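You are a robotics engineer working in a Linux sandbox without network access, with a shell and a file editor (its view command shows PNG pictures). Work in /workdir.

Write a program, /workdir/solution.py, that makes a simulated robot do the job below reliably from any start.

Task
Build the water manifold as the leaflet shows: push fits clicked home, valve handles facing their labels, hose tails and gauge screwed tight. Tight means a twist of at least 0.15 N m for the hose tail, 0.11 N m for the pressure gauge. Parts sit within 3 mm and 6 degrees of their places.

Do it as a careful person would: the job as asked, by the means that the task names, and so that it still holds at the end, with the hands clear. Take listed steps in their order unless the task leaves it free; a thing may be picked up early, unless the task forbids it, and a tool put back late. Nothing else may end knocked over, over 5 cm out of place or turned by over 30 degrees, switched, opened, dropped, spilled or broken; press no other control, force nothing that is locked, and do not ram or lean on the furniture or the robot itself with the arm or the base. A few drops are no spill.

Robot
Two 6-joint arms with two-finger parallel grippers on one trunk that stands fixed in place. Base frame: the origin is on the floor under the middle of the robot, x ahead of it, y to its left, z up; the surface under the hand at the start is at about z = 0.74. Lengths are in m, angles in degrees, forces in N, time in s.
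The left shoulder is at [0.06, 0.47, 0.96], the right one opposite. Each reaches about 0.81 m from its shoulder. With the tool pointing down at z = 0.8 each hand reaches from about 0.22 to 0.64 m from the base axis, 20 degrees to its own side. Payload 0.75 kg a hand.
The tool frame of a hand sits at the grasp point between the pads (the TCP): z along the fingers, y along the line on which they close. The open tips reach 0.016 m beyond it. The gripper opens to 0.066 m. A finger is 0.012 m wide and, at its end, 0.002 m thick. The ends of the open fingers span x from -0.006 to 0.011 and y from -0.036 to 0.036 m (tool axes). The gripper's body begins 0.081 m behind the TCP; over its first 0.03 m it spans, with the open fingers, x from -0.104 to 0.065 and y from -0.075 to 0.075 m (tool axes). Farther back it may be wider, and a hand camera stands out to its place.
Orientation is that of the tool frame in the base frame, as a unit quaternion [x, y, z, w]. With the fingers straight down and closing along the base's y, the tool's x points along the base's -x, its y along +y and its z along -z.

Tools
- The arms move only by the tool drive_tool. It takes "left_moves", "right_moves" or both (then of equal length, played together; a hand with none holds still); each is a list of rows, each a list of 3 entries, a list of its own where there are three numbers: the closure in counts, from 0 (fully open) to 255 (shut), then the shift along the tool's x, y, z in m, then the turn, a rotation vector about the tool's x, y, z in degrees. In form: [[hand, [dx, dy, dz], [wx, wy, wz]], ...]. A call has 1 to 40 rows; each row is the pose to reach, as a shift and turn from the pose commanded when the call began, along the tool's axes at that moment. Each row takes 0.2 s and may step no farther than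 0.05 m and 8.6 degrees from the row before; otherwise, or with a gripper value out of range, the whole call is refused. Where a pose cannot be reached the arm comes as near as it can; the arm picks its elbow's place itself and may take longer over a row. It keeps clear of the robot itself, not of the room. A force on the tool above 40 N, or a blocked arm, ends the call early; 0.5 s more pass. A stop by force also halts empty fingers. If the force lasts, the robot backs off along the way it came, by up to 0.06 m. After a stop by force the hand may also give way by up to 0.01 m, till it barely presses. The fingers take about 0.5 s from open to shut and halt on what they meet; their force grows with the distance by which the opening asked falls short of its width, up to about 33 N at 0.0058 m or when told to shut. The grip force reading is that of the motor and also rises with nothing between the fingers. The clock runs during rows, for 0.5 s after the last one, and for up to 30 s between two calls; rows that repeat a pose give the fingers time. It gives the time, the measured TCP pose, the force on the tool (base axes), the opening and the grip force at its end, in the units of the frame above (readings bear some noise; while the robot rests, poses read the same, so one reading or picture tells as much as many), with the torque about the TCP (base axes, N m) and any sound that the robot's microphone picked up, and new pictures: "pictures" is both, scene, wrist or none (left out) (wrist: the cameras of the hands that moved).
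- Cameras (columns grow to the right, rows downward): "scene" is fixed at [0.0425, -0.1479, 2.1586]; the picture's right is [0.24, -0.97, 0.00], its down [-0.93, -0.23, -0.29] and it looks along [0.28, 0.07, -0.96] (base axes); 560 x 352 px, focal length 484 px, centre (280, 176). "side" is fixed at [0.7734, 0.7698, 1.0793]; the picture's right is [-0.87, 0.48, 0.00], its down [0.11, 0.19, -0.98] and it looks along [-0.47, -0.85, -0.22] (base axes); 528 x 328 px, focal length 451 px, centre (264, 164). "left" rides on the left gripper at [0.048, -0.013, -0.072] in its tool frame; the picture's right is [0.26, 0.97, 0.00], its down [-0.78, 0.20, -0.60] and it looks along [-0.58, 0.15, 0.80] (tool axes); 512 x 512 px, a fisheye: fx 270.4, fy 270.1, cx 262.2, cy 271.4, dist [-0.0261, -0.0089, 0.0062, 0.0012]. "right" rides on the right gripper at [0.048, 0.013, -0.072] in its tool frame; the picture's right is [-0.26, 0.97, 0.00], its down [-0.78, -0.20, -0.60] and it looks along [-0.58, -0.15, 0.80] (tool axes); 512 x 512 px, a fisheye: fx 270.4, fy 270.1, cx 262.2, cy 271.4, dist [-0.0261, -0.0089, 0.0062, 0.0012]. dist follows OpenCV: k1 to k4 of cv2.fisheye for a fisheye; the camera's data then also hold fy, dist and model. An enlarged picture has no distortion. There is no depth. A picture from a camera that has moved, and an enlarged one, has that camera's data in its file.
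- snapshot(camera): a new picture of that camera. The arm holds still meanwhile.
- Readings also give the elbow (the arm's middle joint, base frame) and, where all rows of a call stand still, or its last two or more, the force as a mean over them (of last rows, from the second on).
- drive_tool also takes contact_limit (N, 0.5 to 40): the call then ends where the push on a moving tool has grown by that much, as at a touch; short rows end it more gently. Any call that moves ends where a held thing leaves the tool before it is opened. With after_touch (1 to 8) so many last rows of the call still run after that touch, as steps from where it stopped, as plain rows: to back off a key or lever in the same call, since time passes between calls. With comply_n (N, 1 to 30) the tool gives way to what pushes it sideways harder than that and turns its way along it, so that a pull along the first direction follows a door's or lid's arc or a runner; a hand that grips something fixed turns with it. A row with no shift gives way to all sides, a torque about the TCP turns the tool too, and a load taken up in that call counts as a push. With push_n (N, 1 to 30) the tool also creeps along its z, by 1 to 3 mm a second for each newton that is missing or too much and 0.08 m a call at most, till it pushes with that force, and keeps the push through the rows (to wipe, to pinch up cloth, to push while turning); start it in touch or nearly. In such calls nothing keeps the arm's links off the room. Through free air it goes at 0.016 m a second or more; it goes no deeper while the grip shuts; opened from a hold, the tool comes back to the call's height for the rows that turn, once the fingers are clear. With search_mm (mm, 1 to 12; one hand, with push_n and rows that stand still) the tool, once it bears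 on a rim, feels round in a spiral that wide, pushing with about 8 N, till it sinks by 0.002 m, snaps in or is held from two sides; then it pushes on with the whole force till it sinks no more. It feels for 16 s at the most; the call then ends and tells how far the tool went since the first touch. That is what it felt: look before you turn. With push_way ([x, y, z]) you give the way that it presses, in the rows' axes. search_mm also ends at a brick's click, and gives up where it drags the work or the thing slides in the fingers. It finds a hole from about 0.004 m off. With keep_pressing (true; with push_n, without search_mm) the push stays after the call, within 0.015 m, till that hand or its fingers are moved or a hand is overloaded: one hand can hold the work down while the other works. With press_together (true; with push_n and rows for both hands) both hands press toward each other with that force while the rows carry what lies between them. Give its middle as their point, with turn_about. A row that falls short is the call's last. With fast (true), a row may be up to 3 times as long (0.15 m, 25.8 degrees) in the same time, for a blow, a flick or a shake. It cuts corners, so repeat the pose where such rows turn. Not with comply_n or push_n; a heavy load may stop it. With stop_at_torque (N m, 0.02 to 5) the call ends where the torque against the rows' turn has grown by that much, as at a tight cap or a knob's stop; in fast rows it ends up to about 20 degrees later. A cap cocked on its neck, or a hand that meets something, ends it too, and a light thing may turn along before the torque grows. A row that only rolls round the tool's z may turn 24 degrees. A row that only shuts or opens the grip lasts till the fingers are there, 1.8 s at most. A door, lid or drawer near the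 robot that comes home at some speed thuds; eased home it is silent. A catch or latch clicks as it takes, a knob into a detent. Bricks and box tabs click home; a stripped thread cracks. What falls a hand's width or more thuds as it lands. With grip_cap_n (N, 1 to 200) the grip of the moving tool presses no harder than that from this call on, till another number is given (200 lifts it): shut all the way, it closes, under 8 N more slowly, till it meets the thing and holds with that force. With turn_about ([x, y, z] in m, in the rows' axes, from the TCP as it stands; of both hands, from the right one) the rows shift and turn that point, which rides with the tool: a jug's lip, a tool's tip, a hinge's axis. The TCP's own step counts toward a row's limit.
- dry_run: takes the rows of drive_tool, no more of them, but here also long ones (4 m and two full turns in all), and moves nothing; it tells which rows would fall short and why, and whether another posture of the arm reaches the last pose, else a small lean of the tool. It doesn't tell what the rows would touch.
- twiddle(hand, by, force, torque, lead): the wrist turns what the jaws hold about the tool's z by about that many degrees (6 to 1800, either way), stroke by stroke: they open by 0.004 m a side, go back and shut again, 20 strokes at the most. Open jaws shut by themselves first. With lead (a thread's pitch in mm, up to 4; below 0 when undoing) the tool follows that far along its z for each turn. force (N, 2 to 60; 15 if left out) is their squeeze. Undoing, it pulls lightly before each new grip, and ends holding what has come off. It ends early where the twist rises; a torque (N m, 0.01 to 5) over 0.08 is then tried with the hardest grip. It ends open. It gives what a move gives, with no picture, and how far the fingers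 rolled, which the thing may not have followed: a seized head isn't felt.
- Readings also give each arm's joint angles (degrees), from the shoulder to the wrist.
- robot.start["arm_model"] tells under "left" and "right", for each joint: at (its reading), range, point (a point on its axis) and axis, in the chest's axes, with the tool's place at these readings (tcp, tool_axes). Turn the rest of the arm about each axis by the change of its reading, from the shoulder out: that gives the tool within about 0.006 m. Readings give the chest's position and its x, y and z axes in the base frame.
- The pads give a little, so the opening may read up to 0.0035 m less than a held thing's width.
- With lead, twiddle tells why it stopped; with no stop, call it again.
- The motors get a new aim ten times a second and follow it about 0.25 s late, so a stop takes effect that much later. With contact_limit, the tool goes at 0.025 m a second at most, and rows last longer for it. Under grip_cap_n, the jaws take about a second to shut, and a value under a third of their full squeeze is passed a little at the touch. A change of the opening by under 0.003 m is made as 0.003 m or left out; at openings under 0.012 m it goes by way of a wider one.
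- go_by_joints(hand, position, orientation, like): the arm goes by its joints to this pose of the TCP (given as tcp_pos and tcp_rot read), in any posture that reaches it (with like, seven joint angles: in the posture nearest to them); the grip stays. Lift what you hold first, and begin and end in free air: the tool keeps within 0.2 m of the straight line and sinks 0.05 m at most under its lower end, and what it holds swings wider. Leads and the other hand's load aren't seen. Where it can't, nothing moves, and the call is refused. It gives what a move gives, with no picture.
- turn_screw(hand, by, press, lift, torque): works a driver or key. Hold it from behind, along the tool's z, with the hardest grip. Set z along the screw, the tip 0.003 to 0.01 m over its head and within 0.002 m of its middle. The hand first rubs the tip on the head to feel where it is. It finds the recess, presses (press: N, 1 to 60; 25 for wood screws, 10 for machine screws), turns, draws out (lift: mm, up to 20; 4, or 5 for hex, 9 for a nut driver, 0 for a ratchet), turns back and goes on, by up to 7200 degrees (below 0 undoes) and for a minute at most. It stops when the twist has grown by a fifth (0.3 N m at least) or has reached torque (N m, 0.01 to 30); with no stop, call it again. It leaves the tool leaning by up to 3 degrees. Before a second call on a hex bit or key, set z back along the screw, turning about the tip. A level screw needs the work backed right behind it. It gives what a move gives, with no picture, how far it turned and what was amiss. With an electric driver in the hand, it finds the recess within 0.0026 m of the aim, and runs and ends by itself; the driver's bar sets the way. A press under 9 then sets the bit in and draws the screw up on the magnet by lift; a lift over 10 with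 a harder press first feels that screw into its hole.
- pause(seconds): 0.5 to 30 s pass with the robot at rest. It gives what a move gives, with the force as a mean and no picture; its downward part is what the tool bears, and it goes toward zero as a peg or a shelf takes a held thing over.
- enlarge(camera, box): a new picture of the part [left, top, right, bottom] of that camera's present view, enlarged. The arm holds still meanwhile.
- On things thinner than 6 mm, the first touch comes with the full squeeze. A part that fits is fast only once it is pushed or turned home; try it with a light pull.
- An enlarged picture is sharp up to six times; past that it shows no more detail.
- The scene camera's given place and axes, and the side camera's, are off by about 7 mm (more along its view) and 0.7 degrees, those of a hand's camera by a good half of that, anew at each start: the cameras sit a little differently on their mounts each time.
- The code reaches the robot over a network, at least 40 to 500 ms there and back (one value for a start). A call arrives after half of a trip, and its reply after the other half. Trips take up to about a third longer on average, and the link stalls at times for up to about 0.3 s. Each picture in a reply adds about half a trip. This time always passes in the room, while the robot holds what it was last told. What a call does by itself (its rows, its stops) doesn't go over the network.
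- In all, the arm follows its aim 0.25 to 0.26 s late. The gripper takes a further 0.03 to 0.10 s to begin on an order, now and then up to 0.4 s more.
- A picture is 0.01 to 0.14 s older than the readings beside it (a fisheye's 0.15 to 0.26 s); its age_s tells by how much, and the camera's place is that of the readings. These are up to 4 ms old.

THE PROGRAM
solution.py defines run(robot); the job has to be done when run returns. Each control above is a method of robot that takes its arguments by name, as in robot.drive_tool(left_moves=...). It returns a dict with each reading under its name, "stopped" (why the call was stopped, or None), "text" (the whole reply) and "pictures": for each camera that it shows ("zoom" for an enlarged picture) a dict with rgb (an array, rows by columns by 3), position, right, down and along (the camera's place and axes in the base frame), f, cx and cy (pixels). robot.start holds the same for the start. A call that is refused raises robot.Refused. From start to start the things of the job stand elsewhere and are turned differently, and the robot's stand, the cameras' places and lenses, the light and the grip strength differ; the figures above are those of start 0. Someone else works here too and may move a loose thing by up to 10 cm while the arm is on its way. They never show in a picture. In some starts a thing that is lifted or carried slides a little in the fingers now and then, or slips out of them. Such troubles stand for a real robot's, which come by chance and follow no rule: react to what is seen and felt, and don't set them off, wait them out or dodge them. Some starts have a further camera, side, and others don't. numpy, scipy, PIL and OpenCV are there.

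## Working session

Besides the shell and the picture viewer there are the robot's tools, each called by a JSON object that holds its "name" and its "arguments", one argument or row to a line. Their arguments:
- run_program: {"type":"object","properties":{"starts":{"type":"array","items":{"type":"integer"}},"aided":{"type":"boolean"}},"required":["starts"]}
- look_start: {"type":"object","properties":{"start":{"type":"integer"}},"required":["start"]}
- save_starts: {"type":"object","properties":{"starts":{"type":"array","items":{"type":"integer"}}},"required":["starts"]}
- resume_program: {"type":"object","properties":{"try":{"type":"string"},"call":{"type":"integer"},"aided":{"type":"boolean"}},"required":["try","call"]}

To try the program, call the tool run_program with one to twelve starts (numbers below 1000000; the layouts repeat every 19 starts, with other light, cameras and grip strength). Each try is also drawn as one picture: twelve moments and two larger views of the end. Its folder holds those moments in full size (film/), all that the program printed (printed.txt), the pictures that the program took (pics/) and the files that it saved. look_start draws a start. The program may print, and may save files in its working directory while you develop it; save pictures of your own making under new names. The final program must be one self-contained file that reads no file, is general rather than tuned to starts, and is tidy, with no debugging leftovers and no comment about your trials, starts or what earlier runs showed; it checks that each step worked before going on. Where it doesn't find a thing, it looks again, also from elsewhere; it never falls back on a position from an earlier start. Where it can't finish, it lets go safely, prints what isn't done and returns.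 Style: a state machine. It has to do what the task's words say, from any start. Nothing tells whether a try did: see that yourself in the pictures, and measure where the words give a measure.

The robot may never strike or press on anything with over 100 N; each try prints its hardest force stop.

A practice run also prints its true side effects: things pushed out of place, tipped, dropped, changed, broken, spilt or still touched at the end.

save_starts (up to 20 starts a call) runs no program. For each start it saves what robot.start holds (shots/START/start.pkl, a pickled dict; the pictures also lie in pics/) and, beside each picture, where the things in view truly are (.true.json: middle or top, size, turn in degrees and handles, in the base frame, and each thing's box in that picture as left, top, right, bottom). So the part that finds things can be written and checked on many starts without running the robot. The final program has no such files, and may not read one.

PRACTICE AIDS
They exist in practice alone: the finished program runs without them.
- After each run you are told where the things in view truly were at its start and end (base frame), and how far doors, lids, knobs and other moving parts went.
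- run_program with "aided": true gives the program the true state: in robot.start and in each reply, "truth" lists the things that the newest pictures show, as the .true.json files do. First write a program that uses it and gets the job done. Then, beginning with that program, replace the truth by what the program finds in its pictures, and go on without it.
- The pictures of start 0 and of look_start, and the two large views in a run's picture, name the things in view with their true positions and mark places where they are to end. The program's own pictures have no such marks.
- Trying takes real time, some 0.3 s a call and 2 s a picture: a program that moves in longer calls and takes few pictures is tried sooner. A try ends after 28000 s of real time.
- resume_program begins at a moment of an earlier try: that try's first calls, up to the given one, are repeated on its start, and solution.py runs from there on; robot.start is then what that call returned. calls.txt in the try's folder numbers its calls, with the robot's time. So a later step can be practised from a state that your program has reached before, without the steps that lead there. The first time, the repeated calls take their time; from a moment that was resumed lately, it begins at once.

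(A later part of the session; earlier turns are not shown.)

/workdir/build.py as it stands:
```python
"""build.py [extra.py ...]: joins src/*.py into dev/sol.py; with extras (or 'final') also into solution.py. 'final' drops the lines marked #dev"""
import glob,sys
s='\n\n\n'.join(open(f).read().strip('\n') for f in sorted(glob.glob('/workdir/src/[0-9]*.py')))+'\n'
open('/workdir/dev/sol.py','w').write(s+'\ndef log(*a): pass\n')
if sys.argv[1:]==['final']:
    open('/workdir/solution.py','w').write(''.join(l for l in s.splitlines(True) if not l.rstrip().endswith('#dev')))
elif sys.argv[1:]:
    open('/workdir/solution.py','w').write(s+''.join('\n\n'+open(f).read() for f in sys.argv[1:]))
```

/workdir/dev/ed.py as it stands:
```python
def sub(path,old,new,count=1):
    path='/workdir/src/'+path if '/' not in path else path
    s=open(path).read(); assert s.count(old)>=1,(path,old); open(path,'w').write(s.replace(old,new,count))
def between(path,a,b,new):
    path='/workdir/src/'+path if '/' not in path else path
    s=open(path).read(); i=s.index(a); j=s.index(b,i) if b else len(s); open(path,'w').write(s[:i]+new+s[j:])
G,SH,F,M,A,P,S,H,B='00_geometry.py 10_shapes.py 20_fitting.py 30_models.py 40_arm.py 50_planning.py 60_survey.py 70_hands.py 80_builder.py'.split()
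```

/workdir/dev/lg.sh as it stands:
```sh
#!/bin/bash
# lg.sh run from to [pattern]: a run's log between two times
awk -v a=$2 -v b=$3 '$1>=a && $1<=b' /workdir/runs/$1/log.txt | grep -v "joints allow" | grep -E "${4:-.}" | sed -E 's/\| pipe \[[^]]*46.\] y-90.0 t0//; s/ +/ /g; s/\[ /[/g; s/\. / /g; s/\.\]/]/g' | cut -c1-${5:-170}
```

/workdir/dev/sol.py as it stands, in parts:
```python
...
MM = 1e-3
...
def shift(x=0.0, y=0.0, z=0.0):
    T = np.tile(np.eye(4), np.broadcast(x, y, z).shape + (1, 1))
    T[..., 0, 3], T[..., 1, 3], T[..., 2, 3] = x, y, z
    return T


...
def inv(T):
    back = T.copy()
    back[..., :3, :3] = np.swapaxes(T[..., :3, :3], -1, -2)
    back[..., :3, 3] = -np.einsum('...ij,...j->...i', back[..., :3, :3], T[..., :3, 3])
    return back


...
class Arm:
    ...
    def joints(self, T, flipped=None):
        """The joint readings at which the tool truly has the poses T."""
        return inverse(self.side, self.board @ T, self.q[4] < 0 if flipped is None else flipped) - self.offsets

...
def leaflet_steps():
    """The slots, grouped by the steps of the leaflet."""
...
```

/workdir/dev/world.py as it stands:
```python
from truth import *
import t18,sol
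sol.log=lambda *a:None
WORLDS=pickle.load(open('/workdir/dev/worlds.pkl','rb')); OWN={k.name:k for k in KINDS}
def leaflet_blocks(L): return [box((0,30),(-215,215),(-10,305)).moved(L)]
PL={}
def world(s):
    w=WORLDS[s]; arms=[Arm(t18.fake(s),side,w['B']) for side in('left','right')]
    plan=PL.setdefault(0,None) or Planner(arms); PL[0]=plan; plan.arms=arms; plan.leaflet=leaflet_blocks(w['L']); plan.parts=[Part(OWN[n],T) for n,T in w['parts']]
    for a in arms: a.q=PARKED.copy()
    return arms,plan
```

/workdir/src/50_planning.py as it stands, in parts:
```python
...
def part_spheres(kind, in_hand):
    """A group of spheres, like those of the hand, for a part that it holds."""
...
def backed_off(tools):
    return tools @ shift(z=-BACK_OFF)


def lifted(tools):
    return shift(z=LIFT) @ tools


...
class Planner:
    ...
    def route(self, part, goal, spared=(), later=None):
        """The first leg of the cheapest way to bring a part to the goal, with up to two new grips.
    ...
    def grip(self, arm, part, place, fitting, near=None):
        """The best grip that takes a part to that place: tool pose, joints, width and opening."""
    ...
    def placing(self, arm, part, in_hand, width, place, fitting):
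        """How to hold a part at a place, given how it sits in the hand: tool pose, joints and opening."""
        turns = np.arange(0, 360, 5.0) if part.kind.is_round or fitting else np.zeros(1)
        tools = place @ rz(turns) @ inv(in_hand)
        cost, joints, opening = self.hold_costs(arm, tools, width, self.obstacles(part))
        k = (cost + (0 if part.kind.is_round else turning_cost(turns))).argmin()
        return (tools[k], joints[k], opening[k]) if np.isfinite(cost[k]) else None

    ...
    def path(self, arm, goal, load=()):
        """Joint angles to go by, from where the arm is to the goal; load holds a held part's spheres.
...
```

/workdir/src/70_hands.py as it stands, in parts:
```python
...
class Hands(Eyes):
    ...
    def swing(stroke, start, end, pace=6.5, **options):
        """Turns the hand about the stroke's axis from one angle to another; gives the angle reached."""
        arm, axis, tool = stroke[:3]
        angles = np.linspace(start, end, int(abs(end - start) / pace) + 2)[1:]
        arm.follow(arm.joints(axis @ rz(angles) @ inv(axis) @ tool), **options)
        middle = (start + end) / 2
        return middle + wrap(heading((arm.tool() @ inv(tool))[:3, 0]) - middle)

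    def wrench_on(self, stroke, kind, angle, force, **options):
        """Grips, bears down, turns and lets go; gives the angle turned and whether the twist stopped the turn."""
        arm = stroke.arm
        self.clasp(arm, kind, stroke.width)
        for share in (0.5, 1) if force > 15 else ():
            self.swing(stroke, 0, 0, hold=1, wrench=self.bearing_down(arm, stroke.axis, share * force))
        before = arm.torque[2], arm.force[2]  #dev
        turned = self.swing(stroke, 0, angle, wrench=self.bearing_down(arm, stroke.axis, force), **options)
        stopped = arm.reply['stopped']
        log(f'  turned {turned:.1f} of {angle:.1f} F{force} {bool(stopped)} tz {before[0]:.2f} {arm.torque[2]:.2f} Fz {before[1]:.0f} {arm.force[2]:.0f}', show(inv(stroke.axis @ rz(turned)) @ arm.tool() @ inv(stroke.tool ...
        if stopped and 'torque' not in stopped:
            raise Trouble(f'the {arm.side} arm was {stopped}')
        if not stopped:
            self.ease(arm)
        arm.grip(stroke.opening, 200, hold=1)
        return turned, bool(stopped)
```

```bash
HANDLE_LEAD = 2.5       # a valve is set this far ahead, since tightening its hose tail drags it back
MOST_TROUBLES, MOST_PICKS = 12, 16      # for one place in the manifold


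class Slot:
    """A place in the manifold, and the part that has got there."""

    def __init__(self, kind, below=None, socket=0):
        self.kind, self.below = kind, below
        top = below.goal @ shift(z=below.kind.length) if below else shift(*np.array([SOCKET_X, socket, SOCKET_TOP]) * MM)
        self.goal = top @ shift(z=-kind.seat)
        self.part, self.done = None, False
        self.turned = self.troubles = self.picks = 0

    @property
    def name(self):
        return self.kind.name + (f' on the {self.valve.kind.name}' if self.valve and self.valve is not self else '')

    @property
    def valve(self):
        return self if self.kind in VALVES else self.below and self.below.valve


def leaflet_steps():
    """The slots, grouped by the steps of the leaflet."""
    risers = [Slot(kind, socket=y) for kind, y in zip(RISERS + [ADAPTOR], SOCKET_Y)]
    valves = [Slot(kind, riser) for kind, riser in zip(VALVES, risers)]
    washers = [Slot(WASHER, valve) for valve in valves]
    tails = [Slot(TAIL, washer) for washer in reversed(washers)]
    return [risers, valves, washers, tails, [Slot(GAUGE, risers[-1])]]


class Builder:
    """Each state is a method that does one thing, checks it and gives the next state.

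    A state that goes wrong raises Trouble, which leads to the state recover."""

    def __init__(self, robot):
        self.robot = robot
        self.arms = [Arm(robot, side, shift(0.5, 0, TABLE_HEIGHT)) for side in SHOULDER]
        self.plan = Planner(self.arms)
        self.hands = Hands(robot, self.plan)
        self.steps = leaflet_steps()
        self.slots = [slot for step in self.steps for slot in step]
        self.slot, self.leg = self.slots[0], None
        self.sightings = {}         # the board's pose in the frame of each fixed camera
        self.vetted = set()         # loose parts that can still be taken when their turn comes

    def run(self):
        state = self.start
        while state:
            log('##', state.__name__, self.slot.name)  #dev
            try:
                state = state()
            except Trouble as trouble:
                print(f'{self.slot.name}: {trouble}')
                log('TROUBLE', trouble)  #dev
                self.slot.troubles += 1
                state = self.recover if self.slot.troubles < MOST_TROUBLES + 3 else None
        undone = [slot.name for slot in self.slots if not slot.done]
        print('Not done: ' + ', '.join(undone) if undone else 'The manifold is built.')

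    def loose(self):
        return [part for part in self.plan.parts if part.state == 'loose']

    def missing(self):
        """The kinds of the parts whose whereabouts are not known, one entry for each."""
        counts = collections.Counter(slot.kind for slot in self.slots)
        return list((counts - collections.Counter(part.kind for part in self.plan.parts)).elements())

    # ------------------------------------------------------------------------ finding things
    def start(self):
        for arm in self.arms:
            arm.go(PARKED)
        return self.survey

    def survey(self):
        """Finds the board, the leaflet and the loose parts with a fixed camera."""
        self.hands.park(*self.arms)
        for camera in (name for name in ('scene', 'side') if name in self.robot.start['pictures']):
            view = View(self.robot.snapshot(camera=camera)['pictures'][camera])
            seen = find_board(view)
            if seen is not None:
                break
        else:
            raise Trouble('the board is not seen')
        sharp = stitched_view(self.robot, camera, view, seen)
        seen = refine([sharp], BOARD, seen, spread(2, 0.2), [(TABLE, seen)], pitch=6).T
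        self.follow_board(camera, level_board(view, seen))
        evidence = Evidence(sharp, seen, [(self.hands.fixed() + TRIM, seen)] + self.hands.scenery(seen, *self.loose()))
        leaflet = evidence.leaflet()
        self.plan.leaflet = [box((0, 30), (-215, 215), (-10, 305)).moved(leaflet)]
        evidence.explain([cuboid(*LEAFLET, 'paper')], leaflet)
        for part in self.loose():
            if evidence.hides(part.kind, part.T) > 0.35 or evidence.cover(part.kind, part.T) > 0.4:
                evidence.explain(part.solids, part.T)
            else:
                self.plan.parts.remove(part)
        self.plan.parts += evidence.parts(self.missing())
        log('survey', len(self.plan.parts), 'missing', [kind.name for kind in self.missing()])  #dev
        return self.calibrate if any(arm.mount is None for arm in self.arms) else self.choose

    def follow_board(self, camera, board):
        """Lets the arms know where the board is, or how it has slid since this camera last saw it."""
        slide = inv(self.sightings.get(camera, board)) @ board
        log('board', board[:2, 3].round(3), show(slide))  #dev
        for arm in self.arms:
            arm.board = arm.board @ slide if self.sightings else board
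            arm.cov[6:, 6:] += np.diag(untwist(slide) ** 2)
        self.sightings[camera] = board

    def calibrate(self):
        """Each arm looks at the board from three sides."""
        for arm, side in zip(self.arms, (1, -1)):
            for target, azimuth, lean in (((-0.07, 0.18, 0.02), -20, 15), ((0.01, 0.08, 0.06), -10, 45),
                                          ((-0.03, 0.15, 0.02), -70, 30)):
                self.hands.go_and_look([arm], np.multiply(target, (1, side, 1)), azimuth * side, lean, 0.16)
            log('calibrated', arm.side, arm.offsets.round(2))  #dev
            if arm.mount is None:
                raise Trouble(f'the {arm.side} hand cannot look at the board')
        return self.choose

    def search(self):
        """Looks over the board through the hands' cameras for a part that the fixed camera does not show."""
        spots = list(itertools.product((0.11, -0.13), (0.12, -0.12, 0.35, -0.35)))
        for x, y in spots[::-1 if self.slot.troubles % 2 else 1]:
            arm, view = self.hands.go_and_look(self.arms, (x, y, 0.02), 0, 10, 0.2)
            if arm:
                self.plan.parts += self.hands.evidence(arm, view).parts(self.missing())
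                if any(part.kind is self.slot.kind for part in self.loose()):
                    return self.choose
        self.slot.troubles += 3
        raise Trouble('it is nowhere to be seen')

    # ------------------------------------------------------------------------------ deciding
    def choose(self):
        """Picks the next place in the leaflet's order, and the next leg of a part's way to it."""
        step = next((step for step in self.steps if not all(slot.done for slot in step)), [])
        slots = [slot for slot in step if not slot.done and slot.troubles < MOST_TROUBLES and slot.picks < MOST_PICKS]
        if not slots:
            return self.finish
        self.slot = slot = min(slots, key=lambda slot: slot.troubles // 3)
        if slot.part:
            return self.secure
        parts = sorted((p for p in self.loose() if p.kind is slot.kind), key=lambda p: norm(p.middle - slot.goal[:3, 3]))
        if not parts:
            return self.search
        self.leg = self.early_leg(step) or self.next_leg(parts) or self.clearing_leg(parts)
        if not self.leg:
            self.plan.parts.remove(parts[0])
            raise Trouble('there is no way to take it')
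        log('== leg', self.leg.part.kind.name, round(self.leg.cost, 1), self.leg.arm.side, self.leg.place is slot.goal, (self.leg.part.middle * 1000).round(), (self.leg.place[:3, 3] * 1000).round())  #dev
        return self.pick

    def next_leg(self, parts):
        legs = []
        for part in parts:
            legs.append(self.plan.route(part, self.slot.goal))
            if legs[-1].cost < 5:
                break
        best = min(legs, key=lambda leg: leg.cost)
        return best if best.arm else None

    def last_slot(self, kind):
        return [slot for slot in self.slots if slot.kind is kind and not slot.part][-1]

    def early_leg(self, step):
        """Moves a part of a later step out from where the growing manifold would shut it in."""
        for part in self.loose():
            if part not in self.vetted and self.last_slot(part.kind) not in step:
                self.vetted.add(part)
                slot = self.last_slot(part.kind)
                later = [b.moved(s.goal) for s in self.slots[:self.slots.index(slot)] if not s.part for b in s.kind.blocks]
                now = self.plan.obstacles(part)
                then = self.plan.least_pick_cost(part, now + later)
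                if then > 8 and then > self.plan.least_pick_cost(part, now) + 3:
                    leg = self.plan.route(part, slot.goal, later=later)
                    if leg.arm:
                        self.vetted.remove(part)
                        return leg
        return None

    def clearing_leg(self, parts):
        """Moves another loose part out of the way of one that is wanted."""
        for part in parts:
            near = sorted((p for p in self.loose() if p is not part and norm(p.middle - part.middle) < 0.2),
                          key=lambda p: norm(p.middle - part.middle))
            zone = [drum(0, 25, 90).moved(shift(*part.middle[:2]))]
            for spared in [[p] for p in near] + [near] * (len(near) > 1):
                if self.plan.route(part, self.slot.goal, spared).arm:
                    for other in spared:
                        leg = self.plan.route(other, self.last_slot(other.kind).goal, later=zone)
                        if leg.arm:
                            return leg
        return None

    # ------------------------------------------------------------------------- moving a part
    def pick(self):
        _, part, arm, place = self.leg
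        self.slot.picks += 1
        self.hands.pick(arm, part, place, place is self.slot.goal)
        if place is not self.slot.goal:
            return self.set_down
        return self.drop_in if part.kind is WASHER else self.fit

    def set_down(self):
        self.hands.set_down(self.leg.arm, self.leg.place)
        return self.choose

    def fit(self):
        """Pushes the held part home till it snaps, or stands it on its thread."""
        hands, arm, slot, kind = self.hands, self.leg.arm, self.slot, self.slot.kind
        thread, carrier = THREADS.get(kind), (slot.valve if kind is TAIL else slot.below)
        goal = slot.goal @ rz(HANDLE_LEAD * (kind in VALVES))
        for nudge in (0, 1.5 * MM, -1.5 * MM):
            place, aside, opening = hands.offer(arm, goal, kind.seat, carrier and carrier.part)
            mouth = shift(*aside + nudge * unit(place[:2, 3] - arm.camera()[:2, 3])) @ place
            hands.enter(arm, mouth, kind.seat, 0.003 if kind is GAUGE else 0.007)
            arm.heard = ''
            for force in PUSHES if thread is None else (2, 4, 6):
                inside = hands.height(arm, place) < kind.seat - 0.004
                if 'snap' in arm.heard or (force > 24 and not inside):
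                    break
                hands.push(arm, place if inside else mouth, force)
            hands.ease(arm)
            state(arm, hands, place, 'eased')  #dev
            if 'snap' in arm.heard if thread is None else hands.height(arm, place) < kind.seat - 2.5 * MM:
                slot.part, slot.turned = hands.held, 0
                hands.let_go(arm, opening, 'laid' if thread else 'fast')
                slot.part.T = upright_to(slot.part.T, shift(z=thread.pitch * thread.turn / 360 if thread else 0) @ goal)
                return self.check_fit
            arm.line(lifted(place) @ inv(hands.in_hand), pace=0.004)
        raise Trouble('it does not go home')

    def drop_in(self):
        """Lets the held washer go in the valve's mouth, with the fingers just clear of the rim."""
        hands, arm, slot = self.hands, self.leg.arm, self.slot
        heights = [h for h in np.arange(4.5, 9.1, 1.5) * MM
                   if self.plan.placing(arm, hands.held, hands.in_hand, hands.width, shift(z=h) @ slot.goal, True)]
        height = heights[0] if heights else 0.009
        place, aside, opening = hands.offer(arm, shift(z=height) @ slot.goal, WASHER.seat - height, slot.below.part)
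        hands.enter(arm, shift(*aside) @ place, WASHER.seat - height, WASHER.seat - height)
        slot.part = hands.held
        hands.let_go(arm, opening, 'laid')
        slot.part.T = slot.goal
        return self.check_fit

    def check_fit(self):
        """Makes sure by a picture that the part stands where it was left."""
        slot, part = self.slot, self.slot.part
        T = self.inspect(self.leg.arm, slot)
        if T is None or norm(T[:3, 3] - part.T[:3, 3]) > 0.004 or angle_between(T[:3, 2], [0, 0, 1]) > 10:
            slot.part, part.state = None, 'loose'
            if T is None:
                self.plan.parts.remove(part)
            else:
                part.T = T
            raise Trouble('it does not sit in its place')
        part.T = upright_to(T, part.T)
        return self.secure

    def inspect(self, arm, slot):
        """Measures the part in a slot from where the arm is, or else from in front; gives its pose or None."""
        T, sure = self.hands.see_standing(arm, slot.part, slot.goal) if arm else (None, False)
        facing = T is None or slot.kind.is_round or abs(heading(T[:3, 0])) < 20
        if T is None or (facing and not sure and not slot.kind.is_round):
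            arm, _ = self.hands.go_and_look(self.arms, slot.part.middle, 0, 50, 0.08)
            T = self.hands.see_standing(arm, slot.part, slot.goal)[0] if arm else T
        return T

    # ---------------------------------------------------------------------------- turning it
    def secure(self):
        """Leads on to what a part still needs once it is in its place."""
        if self.slot.kind in VALVES:
            return self.face_label
        if self.slot.kind in THREADS:
            return self.screw if self.slot.part.state == 'laid' else self.check_tight
        self.slot.done = True
        return self.choose

    def turn_valve(self, slot, target, within):
        """Turns a valve on its riser till its handle is seen to point that way."""
        part = slot.part
        for _ in range(8):
            angle = wrap(target - heading(part.T[:3, 0]))
            if abs(angle) < within:
                return
            stroke = self.hands.take_standing(part, angle)
            part.T = part.T @ rz(self.hands.wrench_on(stroke, part.kind, stroke.angle, 2)[0])
            self.hands.withdraw(stroke.arm, stroke.opening)
            self.see_valve(stroke.arm, slot)
        raise Trouble(f'the handle of the {part.kind.name} does not face its label')

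    def see_valve(self, arm, slot):
        T = self.inspect(arm, slot)
        if T is None or abs(T[2, 3] - slot.goal[2, 3]) > 0.003:
            raise Trouble(f'the {slot.kind.name} is not seen in its place')
        slot.part.T = upright_to(T, slot.goal)

    def face_label(self):
        if self.slot.troubles:
            self.see_valve(None, self.slot)
        self.turn_valve(self.slot, HANDLE_LEAD, 2)
        self.slot.done = True
        return self.choose

    def screw(self):
        """Screws a part down stroke by stroke, the last of them slowly, till the twist stops two in a row.

        Bearing down on it keeps the push fit below from turning along."""
        slot, part, thread = self.slot, self.slot.part, THREADS[self.slot.kind]
        stroke, stops = self.hands.take_standing(part, -thread.turn), 0
        while stops < 2 or (stops < 4 and slot.turned < thread.turn - 10):
            free = thread.turn - 70 - slot.turned
            if free < -400:
                raise Trouble('its thread does not take')
            if free > 10 and not stops:
                options = dict(angle=max(stroke.angle, -free), force=9, stop_at_torque=0.15)
            else:
                options = dict(angle=max(stroke.angle, -20 if stops else -58), force=thread.force,
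                               stop_at_torque=thread.torque, pace=1.0 if stops else 1.5)
            turned, stopped = self.hands.wrench_on(stroke, part.kind, **options)
            stops = (stops if turned > -12 else 0) + 1 if stopped else 0
            slot.turned -= turned
            sunk = shift(z=max(turned / 360 * thread.pitch, slot.goal[2, 3] - part.T[2, 3]))
            part.T, stroke = sunk @ part.T, stroke._replace(axis=sunk @ stroke.axis, tool=sunk @ stroke.tool)
            self.hands.swing(stroke, turned, 0, pictures='wrist')  #dev
            tell(stroke.arm, part, f'total {slot.turned:.0f}')  #dev
            turned = 0  #dev
            self.hands.swing(stroke, turned, 0)
        self.hands.withdraw(stroke.arm, stroke.opening)
        T = self.inspect(stroke.arm, slot)
        if T is None or T[2, 3] - slot.goal[2, 3] > 2.5 * MM:
            raise Trouble('it jams before it is home')
        part.T, part.state = slot.goal, 'fast'
        return self.check_tight

    def check_tight(self):
        """Turns the valve under a hose tail back to its label, should tightening have dragged it too far."""
        if self.slot.valve:
            self.see_valve(None, self.slot.valve)
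            self.turn_valve(self.slot.valve, 0, 3.5)
        self.slot.done = True
        return self.choose

    # ------------------------------------------------------------------- trouble, and the end
    def recover(self):
        """Puts a held part back and frees the hand, so that everything can be looked at anew."""
        hands = self.hands
        self.plan.regret()
        for arm in (arm for arm in self.arms if np.abs(arm.q - PARKED).max() > 5):
            part = hands.held
            if part and arm.opening > hands.width / 2:
                try:
                    hands.put_back(arm)
                    continue
                except Trouble as trouble:
                    print(f'The {part.kind.name} could not be put back: {trouble}')
            if hands.held:
                hands.held = None
                self.plan.parts.remove(part)
            arm.grip(min(arm.opening + 0.008, WIDEST), 200, hold=1)
            if clearance(arm.tool()[None], arm.opening, SUPPORTS + self.plan.obstacles())[0] < 0.015:
                away = backed_off(arm.tool())
                if np.isfinite(joint_cost(arm.joints(away))):
                    arm.line(away, pace=0.014)
        return self.survey if self.slot.troubles <= MOST_TROUBLES else self.choose

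    def finish(self):
        self.hands.park(*self.arms)


def run(robot):
    Builder(robot).run()
E
cat > dev/log.py <<'E'
import sys,pickle,time,traceback
sys.path.insert(0,'/workdir/dev')
LOG=open('log.txt','w'); CLOCK=[0.0]; CALLS=[]; DEV={}
def log(*a): print(f'{CLOCK[0]:6.1f}',*a,file=LOG,flush=True)
def show(T):
    d=untwist(T); return f'{(d[:3]*1000).round(1)} {deg(d[3:]).round(1)}'
np.set_printoptions(suppress=True,linewidth=200,precision=3)
_take=Arm.take
def take(arm,reply):
    r=_take(arm,reply); CLOCK[0]=reply.get('t',CLOCK[0])
    if reply.get('stopped') and 'torque grew' not in reply['stopped']: log('STOP',reply['stopped'])
    for line in reply.get('text','').splitlines():
        if line.startswith('heard') or not line.startswith(('t:','left_','right_','chest','truth','stopped')) and line.strip() and 'joints allow' not in line: log('  TEXT',line[:200])
    CALLS.append((CLOCK[0],arm.side,getattr(arm,'command',None),arm.q,arm.force,arm.torque,arm.opening))
    return r
Arm.take=take
def state(arm,H,goal,t):
    T=arm.tool()@H.in_hand; log('   ',t,show(inv(shift(*goal[:3,3]))@T@inv(goal)@shift(*goal[:3,3])),'F',arm.force.round(1),'T',arm.torque.round(2))
def tell(arm,part,what=''):
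    tr=arm.reply.get('truth') or []
    for x in tr:
        if x['name']=='manifold pipe': DEV['B']=shift(x['centre'][0],x['centre'][1],0.74)@rz(wrap(2*(x['yaw']+90))/2)
    if not tr or 'B' not in DEV: return
    for x in tr:
        c=apply(inv(DEV['B']),x['centre'])
        if 'manifold' not in x['name'] and norm((c-part.middle)*[1,1,0.3])<0.02: what+=f" | {x['name'].split()[-1]} {(c*1000).round()} y{x['yaw']+90:.0f} t{x.get('tilt')}"
    log('  truth',what,'mine',(part.middle*1000).round())
FITS=[]
def note_fit(H,arm,view,part,T,T2,share):
    if share<0.55 and len(FITS)<24:
        import truth
        seen=inv(arm.camera()); o=H.around(arm,part)+[(H.fixed(part),seen)]
        FITS.append(truth.label(truth.draw(view,[(part.solids,seen@T,(255,0,0)),(part.solids,seen@T2,(0,255,0))],o,gamma=0.6),f'{CLOCK[0]:.0f} {part.kind.name} {share:.2f}'))
def dump_world(plan,name,**more):
    pickle.dump(dict(parts=[(p.kind.name,p.T,p.state) for p in plan.parts],leaflet=[(b.frame,b.half) for b in plan.leaflet],arms=[(a.side,a.q,a.board,a.offsets,a.opening,a.mount) for a in plan.arms],**more),open(f'{name}{CLOCK[0]:.0f}.pkl','wb'))
_path=Planner.path
def path_(plan,arm,goal,load=()):
    t=time.process_time()
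    try: r=_path(plan,arm,goal,load)
    except Trouble: dump_world(plan,'path',side=arm.side,goal=goal,load=load); raise
    if load or len(r)>2: log('    path',len(r),'top',arm.tool(r)[:,2,3].max().round(2),round(time.process_time()-t,1))
    return r
Planner.path=path_
_recover=Builder.recover
def recover(b): dump_world(b.plan,'trouble',in_hand=b.hands.in_hand); return _recover(b)
Builder.recover=recover
def run(robot):
    import truth
    t0=time.process_time(); w0=time.time()
    for x in robot.start.get('truth') or []:
        if x['name']=='manifold pipe': DEV['B']=shift(x['centre'][0],x['centre'][1],0.74)
    try: Builder(robot).run()
    except Exception: log(traceback.format_exc()); print(traceback.format_exc()[-600:])
    log('cpu',round(time.process_time()-t0),'wall',round(time.time()-w0))
    pickle.dump(CALLS,open('calls.pkl','wb'))
    if FITS: truth.sheet(FITS,4,'fits.png',0.6)
E
python build.py dev/log.py && python -m pyflakes solution.py 2>/dev/null | head; cd dev; python -c "import sol; print([ (s.name, (s.goal[:3,3]*1000).round(1)) for st in sol.leaflet_steps() for s in st])"
```

```text
[('red riser', array([ 12. , 127.5,  62. ])), ('blue riser', array([12. , 42.5, 62. ])), ('yellow riser', array([ 12. , -42.5,  62. ])), ('gauge adaptor', array([  12. , -127.5,   62. ])), ('red valve', array([ 12. , 127.5,  99. ])), ('blue valve', array([ 12. ,  42.5, 116. ])), ('yellow valve', array([ 12. , -42.5, 134. ])), ('strainer washer on the red valve', array([ 12. , 127.5, 150.8])), ('strainer washer on the blue valve', array([ 12. ,  42.5, 167.8])), ('strainer washer on the yellow valve', array([ 12. , -42.5, 185.8])), ('hose tail on the yellow valve', array([ 12. , -42.5, 188.4])), ('hose tail on the blue valve', array([ 12. ,  42.5, 170.4])), ('hose tail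 on the red valve', array([ 12. , 127.5, 153.4])), ('pressure gauge', array([  12. , -127.5,   98.3]))]
```

```bash
cd /workdir; PYTHONPATH=dev python - <<'E'
from ed import *
sub(H,"""        for share in (0.5, 1) if force > 15 else ():
            self.swing(""","""        for share in (0.5, 1) if force > 10 else ():
            stroke = stroke._replace(tool=shift(z=-0.5 * MM) @ stroke.tool)
            self.swing(""")
E
python build.py dev/log.py; cat > dev/t36.py <<'E'
from world import *
import time
for s in (0,3,7):
    arms,plan=world(s); slots=[x for st in leaflet_steps() for x in st]
    for slot in slots[:7]:
        p=[p for p in plan.parts if p.kind is slot.kind and p.state=='loose'][0]
        for n in range(3):
            t=time.time(); leg=plan.route(p,slot.goal); arm=leg.arm; t1=time.time()-t
            tool,q,w,o=plan.grip(arm,p,leg.place,leg.place is slot.goal); arm.opening=o
            t=time.time(); a=plan.path(arm,arm.joints(backed_off(tool),q[4]<0)); t2=time.time()-t
            ih=inv(tool)@p.T; p.state='held'; arm.q=arm.joints(lifted(tool),q[4]<0); arm.opening=w
            tool2,q2,o=plan.placing(arm,p,ih,w,leg.place,leg.place is slot.goal)
            t=time.time(); b=plan.path(arm,arm.joints(lifted(tool2),q2[4]<0),[part_spheres(p.kind,ih)]); t3=time.time()-t
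            print(s,slot.name,round(leg.cost,1),len(a),len(b),arm.tool(b)[:,2,3].round(2),f'{t1:.1f} {t2:.2f} {t3:.2f}')
            arm.q=arm.joints(backed_off(tool2),q2[4]<0); p.T=leg.place; p.state='loose'
            if leg.place is slot.goal: p.state='fast'; break
E
cd dev; OMP_NUM_THREADS=1 timeout 500 python t36.py
```

```text
0 red riser 3.6 1 2 [0.13 0.14] 0.6 0.07 0.09
0 blue riser 2.8 2 2 [0.25 0.16] 0.7 0.09 0.10
0 yellow riser 4.9 3 3 [0.22 0.2  0.17] 0.8 0.13 0.15
0 gauge adaptor 3.7 1 2 [0.18 0.15] 0.4 0.06 0.09
0 red valve 10.5 3 3 [0.15 0.21 0.18] 20.0 0.11 0.13
0 blue valve 6.2 1 3 [0.11 0.26 0.2 ] 9.1 0.07 0.10
0 yellow valve 5.4 3 3 [0.14 0.27 0.25] 0.7 0.10 0.12
3 red riser 6.0 3 2 [0.21 0.15] 1.6 0.10 0.13
3 blue riser 1.2 3 2 [0.26 0.16] 0.6 0.11 0.11
3 yellow riser 2.7 2 2 [0.26 0.17] 0.5 0.06 0.09
3 gauge adaptor 2.5 1 2 [0.18 0.15] 0.3 0.05 0.12
3 red valve 7.0 2 2 [0.18 0.18] 8.5 0.08 0.07
3 blue valve 7.4 2 2 [0.27 0.2 ] 12.0 0.07 0.14
3 yellow valve 8.4 3 3 [0.24 0.26 0.25] 9.7 0.11 0.18
7 red riser 3.9 1 2 [0.2  0.15] 0.4 0.05 0.11
7 blue riser 3.8 2 2 [0.22 0.15] 0.5 0.09 0.11
7 yellow riser 2.8 2 2 [0.26 0.17] 0.6 0.21 0.23
7 gauge adaptor 2.6 1 2 [0.22 0.15] 0.5 0.09 0.18
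7 red valve 8.5 2 2 [0.26 0.21] 10.4 0.07 0.11
7 blue valve 8.6 3 3 [0.14 0.24 0.17] 21.4 0.15 0.10
7 yellow valve 14.1 3 3 [0.13 0.24 0.09] 20.1 0.12 0.22
7 yellow valve 5.8 2 2 [0.26 0.22] 7.5 0.07 0.09
```

{"name": "run_program", "arguments": {
  "starts": [2,3,5,7,9,11],
  "aided": true
}}

```text
start 2: the program ran to its end; ended at 562 s after 403 calls; force stops 0; side effects: none; picture: runs/023_start2/film.png
truly, at the start (base frame, m): strainer washer middle [0.593, -0.269, 0.761], turned 94.0 degrees; strainer washer middle [0.418, -0.4, 0.761], turned 114.0 degrees; strainer washer middle [0.354, -0.437, 0.761], turned 116.0 degrees; short riser pipe middle [0.564, 0.342, 0.764], turned 43.0 degrees; red valve middle [0.48, 0.325, 0.768], turned 5.0 degrees; hose tail middle [0.291, -0.122, 0.767], turned 136.0 degrees; medium riser pipe middle [0.477, 0.177, 0.788], turned 72.0 degrees; blue valve middle [0.357, 0.311, 0.768], turned 154.0 degrees; hose tail middle [0.383, -0.172, 0.767], turned -39.0 degrees; long riser pipe middle [0.361, -0.038, 0.765], turned 177.0 degrees; yellow valve middle [0.315, 0.223, 0.768], turned 5.0 degrees; hose tail middle [0.357, -0.223, 0.767], turned 119.0 degrees; gauge adaptor middle [0.392, -0.326, 0.774], turned -15.0 degrees; pressure gauge middle [0.649, -0.301, 0.758], turned -126.0 degrees; manifold pipe middle [0.465, -0.04, 0.786], turned -90.0 degrees; manifold work board middle [0.445, -0.04, 0.752], turned -90.0 degrees
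truly, at the end (base frame, m): strainer washer middle [0.593, -0.269, 0.761], turned 94.0 degrees; strainer washer middle [0.477, -0.081, 0.936], turned -146.0 degrees; strainer washer middle [0.477, 0.087, 0.901], turned -167.0 degrees; short riser pipe middle [0.477, 0.087, 0.829], turned 164.0 degrees; red valve middle [0.468, 0.087, 0.87], turned -85.0 degrees; hose tail middle [0.291, -0.122, 0.767], turned 136.0 degrees; medium riser pipe middle [0.477, 0.002, 0.838], turned 137.0 degrees; blue valve middle [0.469, 0.002, 0.888], turned -88.0 degrees; hose tail middle [0.383, -0.172, 0.767], turned -39.0 degrees; long riser pipe middle [0.477, -0.083, 0.847], turned 152.0 degrees; yellow valve middle [0.469, -0.083, 0.906], turned -87.0 degrees; hose tail middle [0.357, -0.223, 0.767], turned 119.0 degrees; gauge adaptor middle [0.477, -0.168, 0.824], turned -15.0 degrees; pressure gauge middle [0.649, -0.301, 0.758], turned -126.0 degrees
strainer washer on the blue valve: there is no way to take it
strainer washer on the blue valve: there is no way to take it
strainer washer on the blue valve: there is no way to take it
strainer washer on the blue valve: there is no way to take it
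strainer washer on the blue valve: there is no way to take it
strainer washer on the blue valve: there is no way to take it
strainer washer on the blue valve: there is no way to take it
strainer washer on the blue valve: there is no way to take it
strainer washer on the blue valve: there is no way to take it
strainer washer on the blue valve: there is no way to take it
strainer washer on the blue valve: there is no way to take it
strainer washer on the blue valve: there is no way to take it
Not done: strainer washer on the blue valve, hose tail on the yellow valve, hose tail on the blue valve, hose tail on the red valve, pressure gauge

start 3: the program ran to its end; ended at 759 s after 443 calls; force stops 0; side effects: none; picture: runs/023_start3/film.png
truly, at the start (base frame, m): strainer washer middle [0.423, -0.005, 0.761], turned 86.0 degrees; strainer washer middle [0.38, -0.211, 0.761], turned 147.0 degrees; strainer washer middle [0.381, -0.265, 0.761], turned 145.0 degrees; short riser pipe middle [0.552, 0.406, 0.765], turned -85.0 degrees; red valve middle [0.346, 0.393, 0.768], turned 85.0 degrees; hose tail middle [0.327, 0.295, 0.759], turned -100.0 degrees; medium riser pipe middle [0.504, 0.414, 0.788], turned 40.0 degrees; blue valve middle [0.391, 0.504, 0.768], turned -25.0 degrees; hose tail middle [0.323, -0.048, 0.762], turned 167.0 degrees; long riser pipe middle [0.529, 0.484, 0.764], turned -26.0 degrees; yellow valve middle [0.425, 0.4, 0.771], turned -107.0 degrees; hose tail middle [0.351, 0.057, 0.767], turned -133.0 degrees; gauge adaptor middle [0.37, -0.147, 0.769], turned 22.0 degrees; pressure gauge middle [0.524, -0.264, 0.77], turned -89.0 degrees; manifold pipe middle [0.515, 0.11, 0.786], turned -90.0 degrees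; manifold work board middle [0.495, 0.11, 0.752], turned -90.0 degrees
truly, at the end (base frame, m): strainer washer middle [0.527, 0.238, 0.901], turned 85.0 degrees; strainer washer middle [0.38, -0.211, 0.761], turned 147.0 degrees; strainer washer middle [0.527, 0.151, 0.918], turned -49.0 degrees; short riser pipe middle [0.527, 0.237, 0.829], turned -169.0 degrees; red valve middle [0.519, 0.237, 0.87], turned -87.0 degrees; hose tail middle [0.326, 0.295, 0.759], turned -100.0 degrees; medium riser pipe middle [0.527, 0.152, 0.838], turned 156.0 degrees; blue valve middle [0.519, 0.151, 0.888], turned -88.0 degrees; hose tail middle [0.322, -0.051, 0.761], turned -180.0 degrees; long riser pipe middle [0.527, 0.067, 0.847], turned 175.0 degrees; yellow valve middle [0.519, 0.067, 0.905], turned -88.0 degrees; hose tail middle [0.351, 0.057, 0.767], turned -133.0 degrees; gauge adaptor middle [0.528, -0.018, 0.824], turned -175.0 degrees; pressure gauge middle [0.524, -0.264, 0.77], turned -89.0 degrees
strainer washer on the yellow valve: there is no way to take it
strainer washer on the yellow valve: there is no way to take it
strainer washer on the yellow valve: there is no way to take it
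strainer washer on the yellow valve: there is no way to take it
strainer washer on the yellow valve: there is no way to take it
strainer washer on the yellow valve: there is no way to take it
strainer washer on the yellow valve: there is no way to take it
strainer washer on the yellow valve: there is no way to take it
strainer washer on the yellow valve: there is no way to take it
strainer washer on the yellow valve: there is no way to take it
strainer washer on the yellow valve: there is no way to take it
strainer washer on the yellow valve: there is no way to take it
Not done: strainer washer on the yellow valve, hose tail on the yellow valve, hose tail on the blue valve, hose tail on the red valve, pressure gauge

start 5: the program ran to its end; ended at 65 s after 28 calls; force stops 0; side effects: none; picture: runs/023_start5/film.png
truly, at the start (base frame, m): strainer washer middle [0.36, -0.023, 0.761], turned -58.0 degrees; strainer washer middle [0.335, -0.075, 0.761], turned -127.0 degrees; strainer washer middle [0.335, -0.261, 0.761], turned 11.0 degrees; short riser pipe middle [0.293, 0.152, 0.764], turned 22.0 degrees; red valve middle [0.324, 0.372, 0.768], turned 31.0 degrees; hose tail middle [0.322, -0.177, 0.767], turned 17.0 degrees; medium riser pipe middle [0.371, 0.068, 0.764], turned -108.0 degrees; blue valve middle [0.345, 0.276, 0.768], turned -180.0 degrees; hose tail middle [0.289, -0.033, 0.767], turned -42.0 degrees; long riser pipe middle [0.556, 0.441, 0.764], turned -4.0 degrees; yellow valve middle [0.586, 0.19, 0.768], turned -100.0 degrees; hose tail middle [0.295, 0.025, 0.767], turned -92.0 degrees; gauge adaptor middle [0.386, -0.305, 0.769], turned -87.0 degrees; pressure gauge middle [0.478, -0.228, 0.771],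 turned 80.0 degrees; manifold pipe middle [0.465, 0.06, 0.786], turned -90.0 degrees; manifold work board middle [0.445, 0.06, 0.752], turned -90.0 degrees
truly, at the end (base frame, m): strainer washer middle [0.36, -0.023, 0.761], turned -58.0 degrees; strainer washer middle [0.335, -0.075, 0.761], turned -127.0 degrees; strainer washer middle [0.335, -0.261, 0.761], turned 11.0 degrees; short riser pipe middle [0.365, 0.111, 0.765], turned -120.0 degrees; red valve middle [0.324, 0.372, 0.768], turned 31.0 degrees; hose tail middle [0.321, -0.174, 0.767], turned 47.0 degrees; medium riser pipe middle [0.37, 0.065, 0.765], turned -108.0 degrees; blue valve middle [0.345, 0.276, 0.768], turned -180.0 degrees; hose tail middle [0.271, -0.063, 0.759], turned -93.0 degrees; long riser pipe middle [0.559, 0.441, 0.764], turned -2.0 degrees; yellow valve middle [0.586, 0.19, 0.768], turned -100.0 degrees; hose tail middle [0.299, 0.025, 0.767], turned -61.0 degrees; gauge adaptor middle [0.386, -0.308, 0.769], turned -97.0 degrees; pressure gauge middle [0.478, -0.228, 0.771], turned 80.0 degrees; manifold work board middle [0.445, 0.06, 0.752], turned -90.0 degrees; manifold pipe middle [0.465, 0.06, 0.786], turned -90.0 degrees
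se.seeds(kind)[:2]]
               ~~~~~~~~~~~~~^^^^^^^^^^^^^^^^^^^^^^^^^^^^^^
  File "solution.py", line 1593, in measure
    return self.judge(kind, [[self.lay(kind, T, margin) for margin in MARGINS] for T in guesses], 2)
           ~~~~~~~~~~^^^^^^^^^^^^^^^^^^^^^^^^^^^^^^^^^^^^^^^^^^^^^^^^^^^^^^^^^^^^^^^^^^^^^^^^^^^^^^^
  File "solution.py", line 1587, in judge
    return distinct(kind, [T for worth, T, _ in fits if worth > fits[0][0] - 0.25])[:5], fits[0][2]
                                                                                         ~~~~^^^
IndexError: list index out of range

start 7: the program ran to its end; ended at 860 s after 587 calls; force stops 0; side effects: none; picture: runs/023_start7/film.png
truly, at the start (base frame, m): strainer washer middle [0.423, -0.201, 0.761], turned -90.0 degrees; strainer washer middle [0.376, -0.296, 0.761], turned 140.0 degrees; strainer washer middle [0.417, -0.153, 0.761], turned -135.0 degrees; short riser pipe middle [0.582, 0.309, 0.765], turned 81.0 degrees; red valve middle [0.523, 0.422, 0.761], turned 92.0 degrees; hose tail middle [0.326, -0.171, 0.762], turned -171.0 degrees; medium riser pipe middle [0.504, 0.307, 0.765], turned -108.0 degrees; blue valve middle [0.644, 0.208, 0.768], turned -82.0 degrees; hose tail middle [0.371, 0.242, 0.767], turned 26.0 degrees; long riser pipe middle [0.378, 0.378, 0.765], turned -130.0 degrees; yellow valve middle [0.645, 0.127, 0.768], turned -8.0 degrees; hose tail middle [0.351, -0.115, 0.767], turned -11.0 degrees; gauge adaptor middle [0.474, -0.365, 0.769], turned -51.0 degrees; pressure gauge middle [0.651, -0.308, 0.77], turned 33.0 degrees; manifold pipe middle [0.515, 0.01, 0.786], turned -90.0 degrees; manifold work board middle [0.495,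 0.01, 0.752], turned -90.0 degrees
truly, at the end (base frame, m): strainer washer middle [0.528, 0.137, 0.901], turned 67.0 degrees; strainer washer middle [0.376, -0.296, 0.761], turned 140.0 degrees; strainer washer middle [0.417, -0.153, 0.761], turned -135.0 degrees; short riser pipe middle [0.527, 0.137, 0.829], turned -167.0 degrees; red valve middle [0.519, 0.136, 0.871], turned -86.0 degrees; hose tail middle [0.326, -0.174, 0.762], turned -155.0 degrees; medium riser pipe middle [0.527, 0.052, 0.838], turned -175.0 degrees; blue valve middle [0.519, 0.051, 0.888], turned -87.0 degrees; hose tail middle [0.371, 0.242, 0.767], turned 26.0 degrees; long riser pipe middle [0.527, -0.033, 0.847], turned -150.0 degrees; yellow valve middle [0.519, -0.033, 0.906], turned -88.0 degrees; hose tail middle [0.351, -0.115, 0.767], turned -11.0 degrees; gauge adaptor middle [0.527, -0.118, 0.824], turned -110.0 degrees; pressure gauge middle [0.651, -0.308, 0.77], turned 33.0 degrees
strainer washer on the blue valve: there is no way to take it
strainer washer on the blue valve: there is no way to take it
strainer washer on the blue valve: there is no way to take it
strainer washer on the yellow valve: there is no way to take it
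strainer washer on the yellow valve: there is no way to take it
strainer washer on the yellow valve: there is no way to take it
strainer washer on the blue valve: there is no way to take it
strainer washer on the blue valve: there is no way to take it
strainer washer on the blue valve: there is no way to take it
strainer washer on the yellow valve: there is no way to take it
strainer washer on the yellow valve: there is no way to take it
strainer washer on the yellow valve: there is no way to take it
strainer washer on the blue valve: there is no way to take it
strainer washer on the blue valve: there is no way to take it
strainer washer on the blue valve: there is no way to take it
strainer washer on the yellow valve: there is no way to take it
strainer washer on the yellow valve: there is no way to take it
strainer washer on the yellow valve: there is no way to take it
strainer washer on the blue valve: there is no way to take it
strainer washer on the blue valve: there is no way to take it
strainer washer on the blue valve: there is no way to take it
strainer washer on the yellow valve: there is no way to take it
strainer washer on the yellow valve: there is no way to take it
strainer washer on the yellow valve: there is no way to take it
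Not done: strainer washer on the blue valve, strainer washer on the yellow valve, hose tail on the yellow valve, hose tail on the blue valve, hose tail on the red valve, pressure gauge

start 9: the program ran to its end; ended at 621 s after 439 calls; force stops 0; side effects: none; picture: runs/023_start9/film.png
truly, at the start (base frame, m): strainer washer middle [0.317, -0.213, 0.761], turned 164.0 degrees; strainer washer middle [0.285, -0.122, 0.761], turned 131.0 degrees; strainer washer middle [0.338, -0.258, 0.761], turned -104.0 degrees; short riser pipe middle [0.606, 0.141, 0.764], turned 34.0 degrees; red valve middle [0.457, 0.401, 0.768], turned -149.0 degrees; hose tail middle [0.611, 0.263, 0.761], turned 5.0 degrees; medium riser pipe middle [0.638, 0.533, 0.753], turned -119.0 degrees; blue valve middle [0.308, 0.229, 0.768], turned 3.0 degrees; hose tail middle [0.352, -0.127, 0.767], turned -100.0 degrees; long riser pipe middle [0.35, 0.313, 0.765], turned 158.0 degrees; yellow valve middle [0.311, 0.157, 0.768], turned 108.0 degrees; hose tail middle [0.314, -0.025, 0.767], turned 2.0 degrees; gauge adaptor middle [0.374, -0.368, 0.757], turned -90.0 degrees; pressure gauge middle [0.471, -0.416, 0.758], turned -146.0 degrees; manifold pipe middle [0.465, 0.06, 0.786], turned -90.0 degrees; manifold work board middle [0.445, 0.06, 0.752], turned -90.0 degrees
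truly, at the end (base frame, m): strainer washer middle [0.317, -0.213, 0.761], turned 164.0 degrees; strainer washer middle [0.477, 0.188, 0.901], turned 139.0 degrees; strainer washer middle [0.477, 0.102, 0.918], turned -54.0 degrees; short riser pipe middle [0.477, 0.188, 0.829], turned 60.0 degrees; red valve middle [0.469, 0.187, 0.87], turned -86.0 degrees; hose tail middle [0.611, 0.263, 0.761], turned 5.0 degrees; medium riser pipe middle [0.477, 0.103, 0.838], turned -111.0 degrees; blue valve middle [0.469, 0.102, 0.888], turned -88.0 degrees; hose tail middle [0.352, -0.127, 0.767], turned -100.0 degrees; long riser pipe middle [0.477, 0.018, 0.847], turned -153.0 degrees; yellow valve middle [0.469, 0.017, 0.905], turned -88.0 degrees; hose tail middle [0.314, -0.025, 0.767], turned 2.0 degrees; gauge adaptor middle [0.477, -0.067, 0.824], turned -159.0 degrees; pressure gauge middle [0.471, -0.416, 0.758], turned -146.0 degrees
red riser: no grip on the red riser
strainer washer on the yellow valve: there is no way to take it
strainer washer on the yellow valve: there is no way to take it
strainer washer on the yellow valve: there is no way to take it
strainer washer on the yellow valve: there is no way to take it
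strainer washer on the yellow valve: there is no way to take it
strainer washer on the yellow valve: there is no way to take it
strainer washer on the yellow valve: there is no way to take it
strainer washer on the yellow valve: there is no way to take it
strainer washer on the yellow valve: there is no way to take it
strainer washer on the yellow valve: there is no way to take it
strainer washer on the yellow valve: there is no way to take it
strainer washer on the yellow valve: there is no way to take it
Not done: strainer washer on the yellow valve, hose tail on the yellow valve, hose tail on the blue valve, hose tail on the red valve, pressure gauge

start 11: the program ran to its end; ended at 848 s after 559 calls; force stops 0; side effects: none; picture: runs/023_start11/film.png
truly, at the start (base frame, m): strainer washer middle [0.352, -0.374, 0.761], turned -90.0 degrees; strainer washer middle [0.394, -0.331, 0.762], turned -1.0 degrees; strainer washer middle [0.298, -0.179, 0.761], turned -21.0 degrees; short riser pipe middle [0.34, 0.445, 0.753], turned -97.0 degrees; red valve middle [0.589, 0.27, 0.768], turned 115.0 degrees; hose tail middle [0.377, 0.268, 0.767], turned 33.0 degrees; medium riser pipe middle [0.439, 0.349, 0.764], turned 178.0 degrees; blue valve middle [0.562, 0.133, 0.77], turned -113.0 degrees; hose tail middle [0.342, 0.023, 0.767], turned 62.0 degrees; long riser pipe middle [0.363, 0.106, 0.765], turned 175.0 degrees; yellow valve middle [0.569, 0.022, 0.768], turned 178.0 degrees; hose tail middle [0.257, -0.125, 0.755], turned -155.0 degrees; gauge adaptor middle [0.561, -0.209, 0.769], turned -112.0 degrees; pressure gauge middle [0.443, -0.418, 0.77], turned 15.0 degrees; manifold pipe middle [0.465, -0.04, 0.786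], turned -90.0 degrees; manifold work board middle [0.445, -0.04, 0.752], turned -90.0 degrees
truly, at the end (base frame, m): strainer washer middle [0.477, 0.088, 0.901], turned -92.0 degrees; strainer washer middle [0.394, -0.332, 0.762], turned -1.0 degrees; strainer washer middle [0.478, -0.082, 0.936], turned 35.0 degrees; short riser pipe middle [0.477, 0.088, 0.829], turned 117.0 degrees; red valve middle [0.469, 0.087, 0.87], turned -89.0 degrees; hose tail middle [0.377, 0.267, 0.767], turned 33.0 degrees; medium riser pipe middle [0.477, 0.003, 0.838], turned -166.0 degrees; blue valve middle [0.469, 0.003, 0.887], turned -89.0 degrees; hose tail middle [0.342, 0.023, 0.767], turned 62.0 degrees; long riser pipe middle [0.477, -0.082, 0.847], turned -149.0 degrees; yellow valve middle [0.469, -0.083, 0.906], turned -85.0 degrees; hose tail middle [0.257, -0.125, 0.755], turned -155.0 degrees; gauge adaptor middle [0.477, -0.167, 0.824], turned -71.0 degrees; pressure gauge middle [0.443, -0.418, 0.77], turned 15.0 degrees
strainer washer on the red valve: the strainer washer is not where it was seen
strainer washer on the blue valve: there is no way to take it
strainer washer on the blue valve: there is no way to take it
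strainer washer on the blue valve: there is no way to take it
strainer washer on the blue valve: there is no way to take it
strainer washer on the blue valve: there is no way to take it
strainer washer on the blue valve: there is no way to take it
strainer washer on the blue valve: there is no way to take it
strainer washer on the blue valve: there is no way to take it
strainer washer on the blue valve: there is no way to take it
strainer washer on the blue valve: there is no way to take it
strainer washer on the blue valve: there is no way to take it
strainer washer on the blue valve: there is no way to take it
Not done: strainer washer on the blue valve, hose tail on the yellow valve, hose tail on the blue valve, hose tail on the red valve, pressure gauge
```

```bash
cd /workdir; bash dev/lg.sh 023_start5 0 70 . 170 | tail -50; ls runs/023_start2/*.pkl | head -3; grep -h cpu runs/023*/log.txt
```

```text
 0.0 ## start red riser
 4.9 ## survey red riser
 4.9 board [0.46 0.08] [0 0 0] [0 0 0]
 4.9 found blue valve 1499 0.79 0.72 [-112 216 31]
 4.9 found yellow valve 1327 0.73 0.72 [123 137 31]
 4.9 found red valve 1243 0.78 0.7 [-147 309 32]
 4.9 found blue riser 1143 0.84 0.72 [-94 8 24]
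 4.9 found yellow riser 1119 0.79 0.72 [91 382 25]
 4.9 found hose tail 822 0.88 0.76 [-143 -237 27]
 4.9 found red riser 726 0.75 0.73 [-172 92 25]
 4.9 found hose tail 660 0.84 0.8 [-170 -35 27]
 4.9 found hose tail 572 0.77 0.7 [-175 -94 27]
 4.9 found gauge adaptor 522 0.75 0.67 [-79 -366 29]
 4.9 found pressure gauge 421 0.7 0.56 [13 -284 30]
 4.9 found strainer washer 250 0.98 0.55 [-105 -83 21]
 4.9 found strainer washer 241 0.98 0.51 [-130 -321 21]
 4.9 found strainer washer 224 0.95 0.52 [-130 -135 21]
 4.9 survey 14 missing []
 4.9 ## calibrate red riser
 28.9 mount left [np.float64(0.99), np.float64(0.99), np.float64(0.99), np.float64(0.99), np.float64(0.99)] [0.8 4.2 6.3] [-0 0.1 -0 ]
 28.9 look left align 0.87 612 [-8.9 -17.2 0.4] [1.3 0.6 -5.4]
 33.1 look left align 0.81 1489 [3.8 -1.7 0 ] [0.1 0.6 0.4]
 38.5 look left align 0.84 1251 [-1 -1.5 2 ] [-0 0.1 0.2]
 38.5 calibrated left [0.26 -0.43 0.19 -1.94 0.52 -3.49]
 45.0 mount right [np.float64(0.99), np.float64(0.99), np.float64(0.99), np.float64(0.99), np.float64(0.99)] [2.2 0.4 -1.9] [0 -0.1 0.1]
 45.0 look right align 0.74 892 [3 -23.6 -0.2] [-0.4 0.7 2 ]
 49.0 look right align 0.81 1611 [-0.6 1.3 0.8] [-0.1 -0.1 -0.2]
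 53.9 look right align 0.84 1230 [-0.6 -0.8 1.2] [-0.2 0.2 0.2]
 53.9 calibrated right [0.09 0.19 -0.47 -0.71 -0.03 -1.5 ]
 53.9 ## choose red riser
 53.9 == leg red riser 2.8 left True [-172 92 25] [12 128 62]
 53.9 ## pick red riser
 63.5 look left refine 0.79 833 [-0.4 -0 -0.8] [-0.2 0 -0.1]
 63.5 locate red riser [(np.float64(-0.83), np.float64(0.22)), (np.float64(-0.87), np.float64(0.22)), (np.float64(-1.06), np.float64(0.09))] -1.05 [-0.6 3.1 -0 ] [0.5 0.1
 63.5 Traceback (most recent call last):
 63.5 cpu 22 wall 98
runs/023_start2/calls.pkl
runs/023_start2/trouble446.pkl
runs/023_start2/trouble453.pkl
 774.0 cpu 230 wall 1501
 505.0 cpu 145 wall 949
 618.1 cpu 208 wall 1234
  63.5 cpu 22 wall 98
 515.4 cpu 437 wall 1609
 531.3 cpu 192 wall 1111
```

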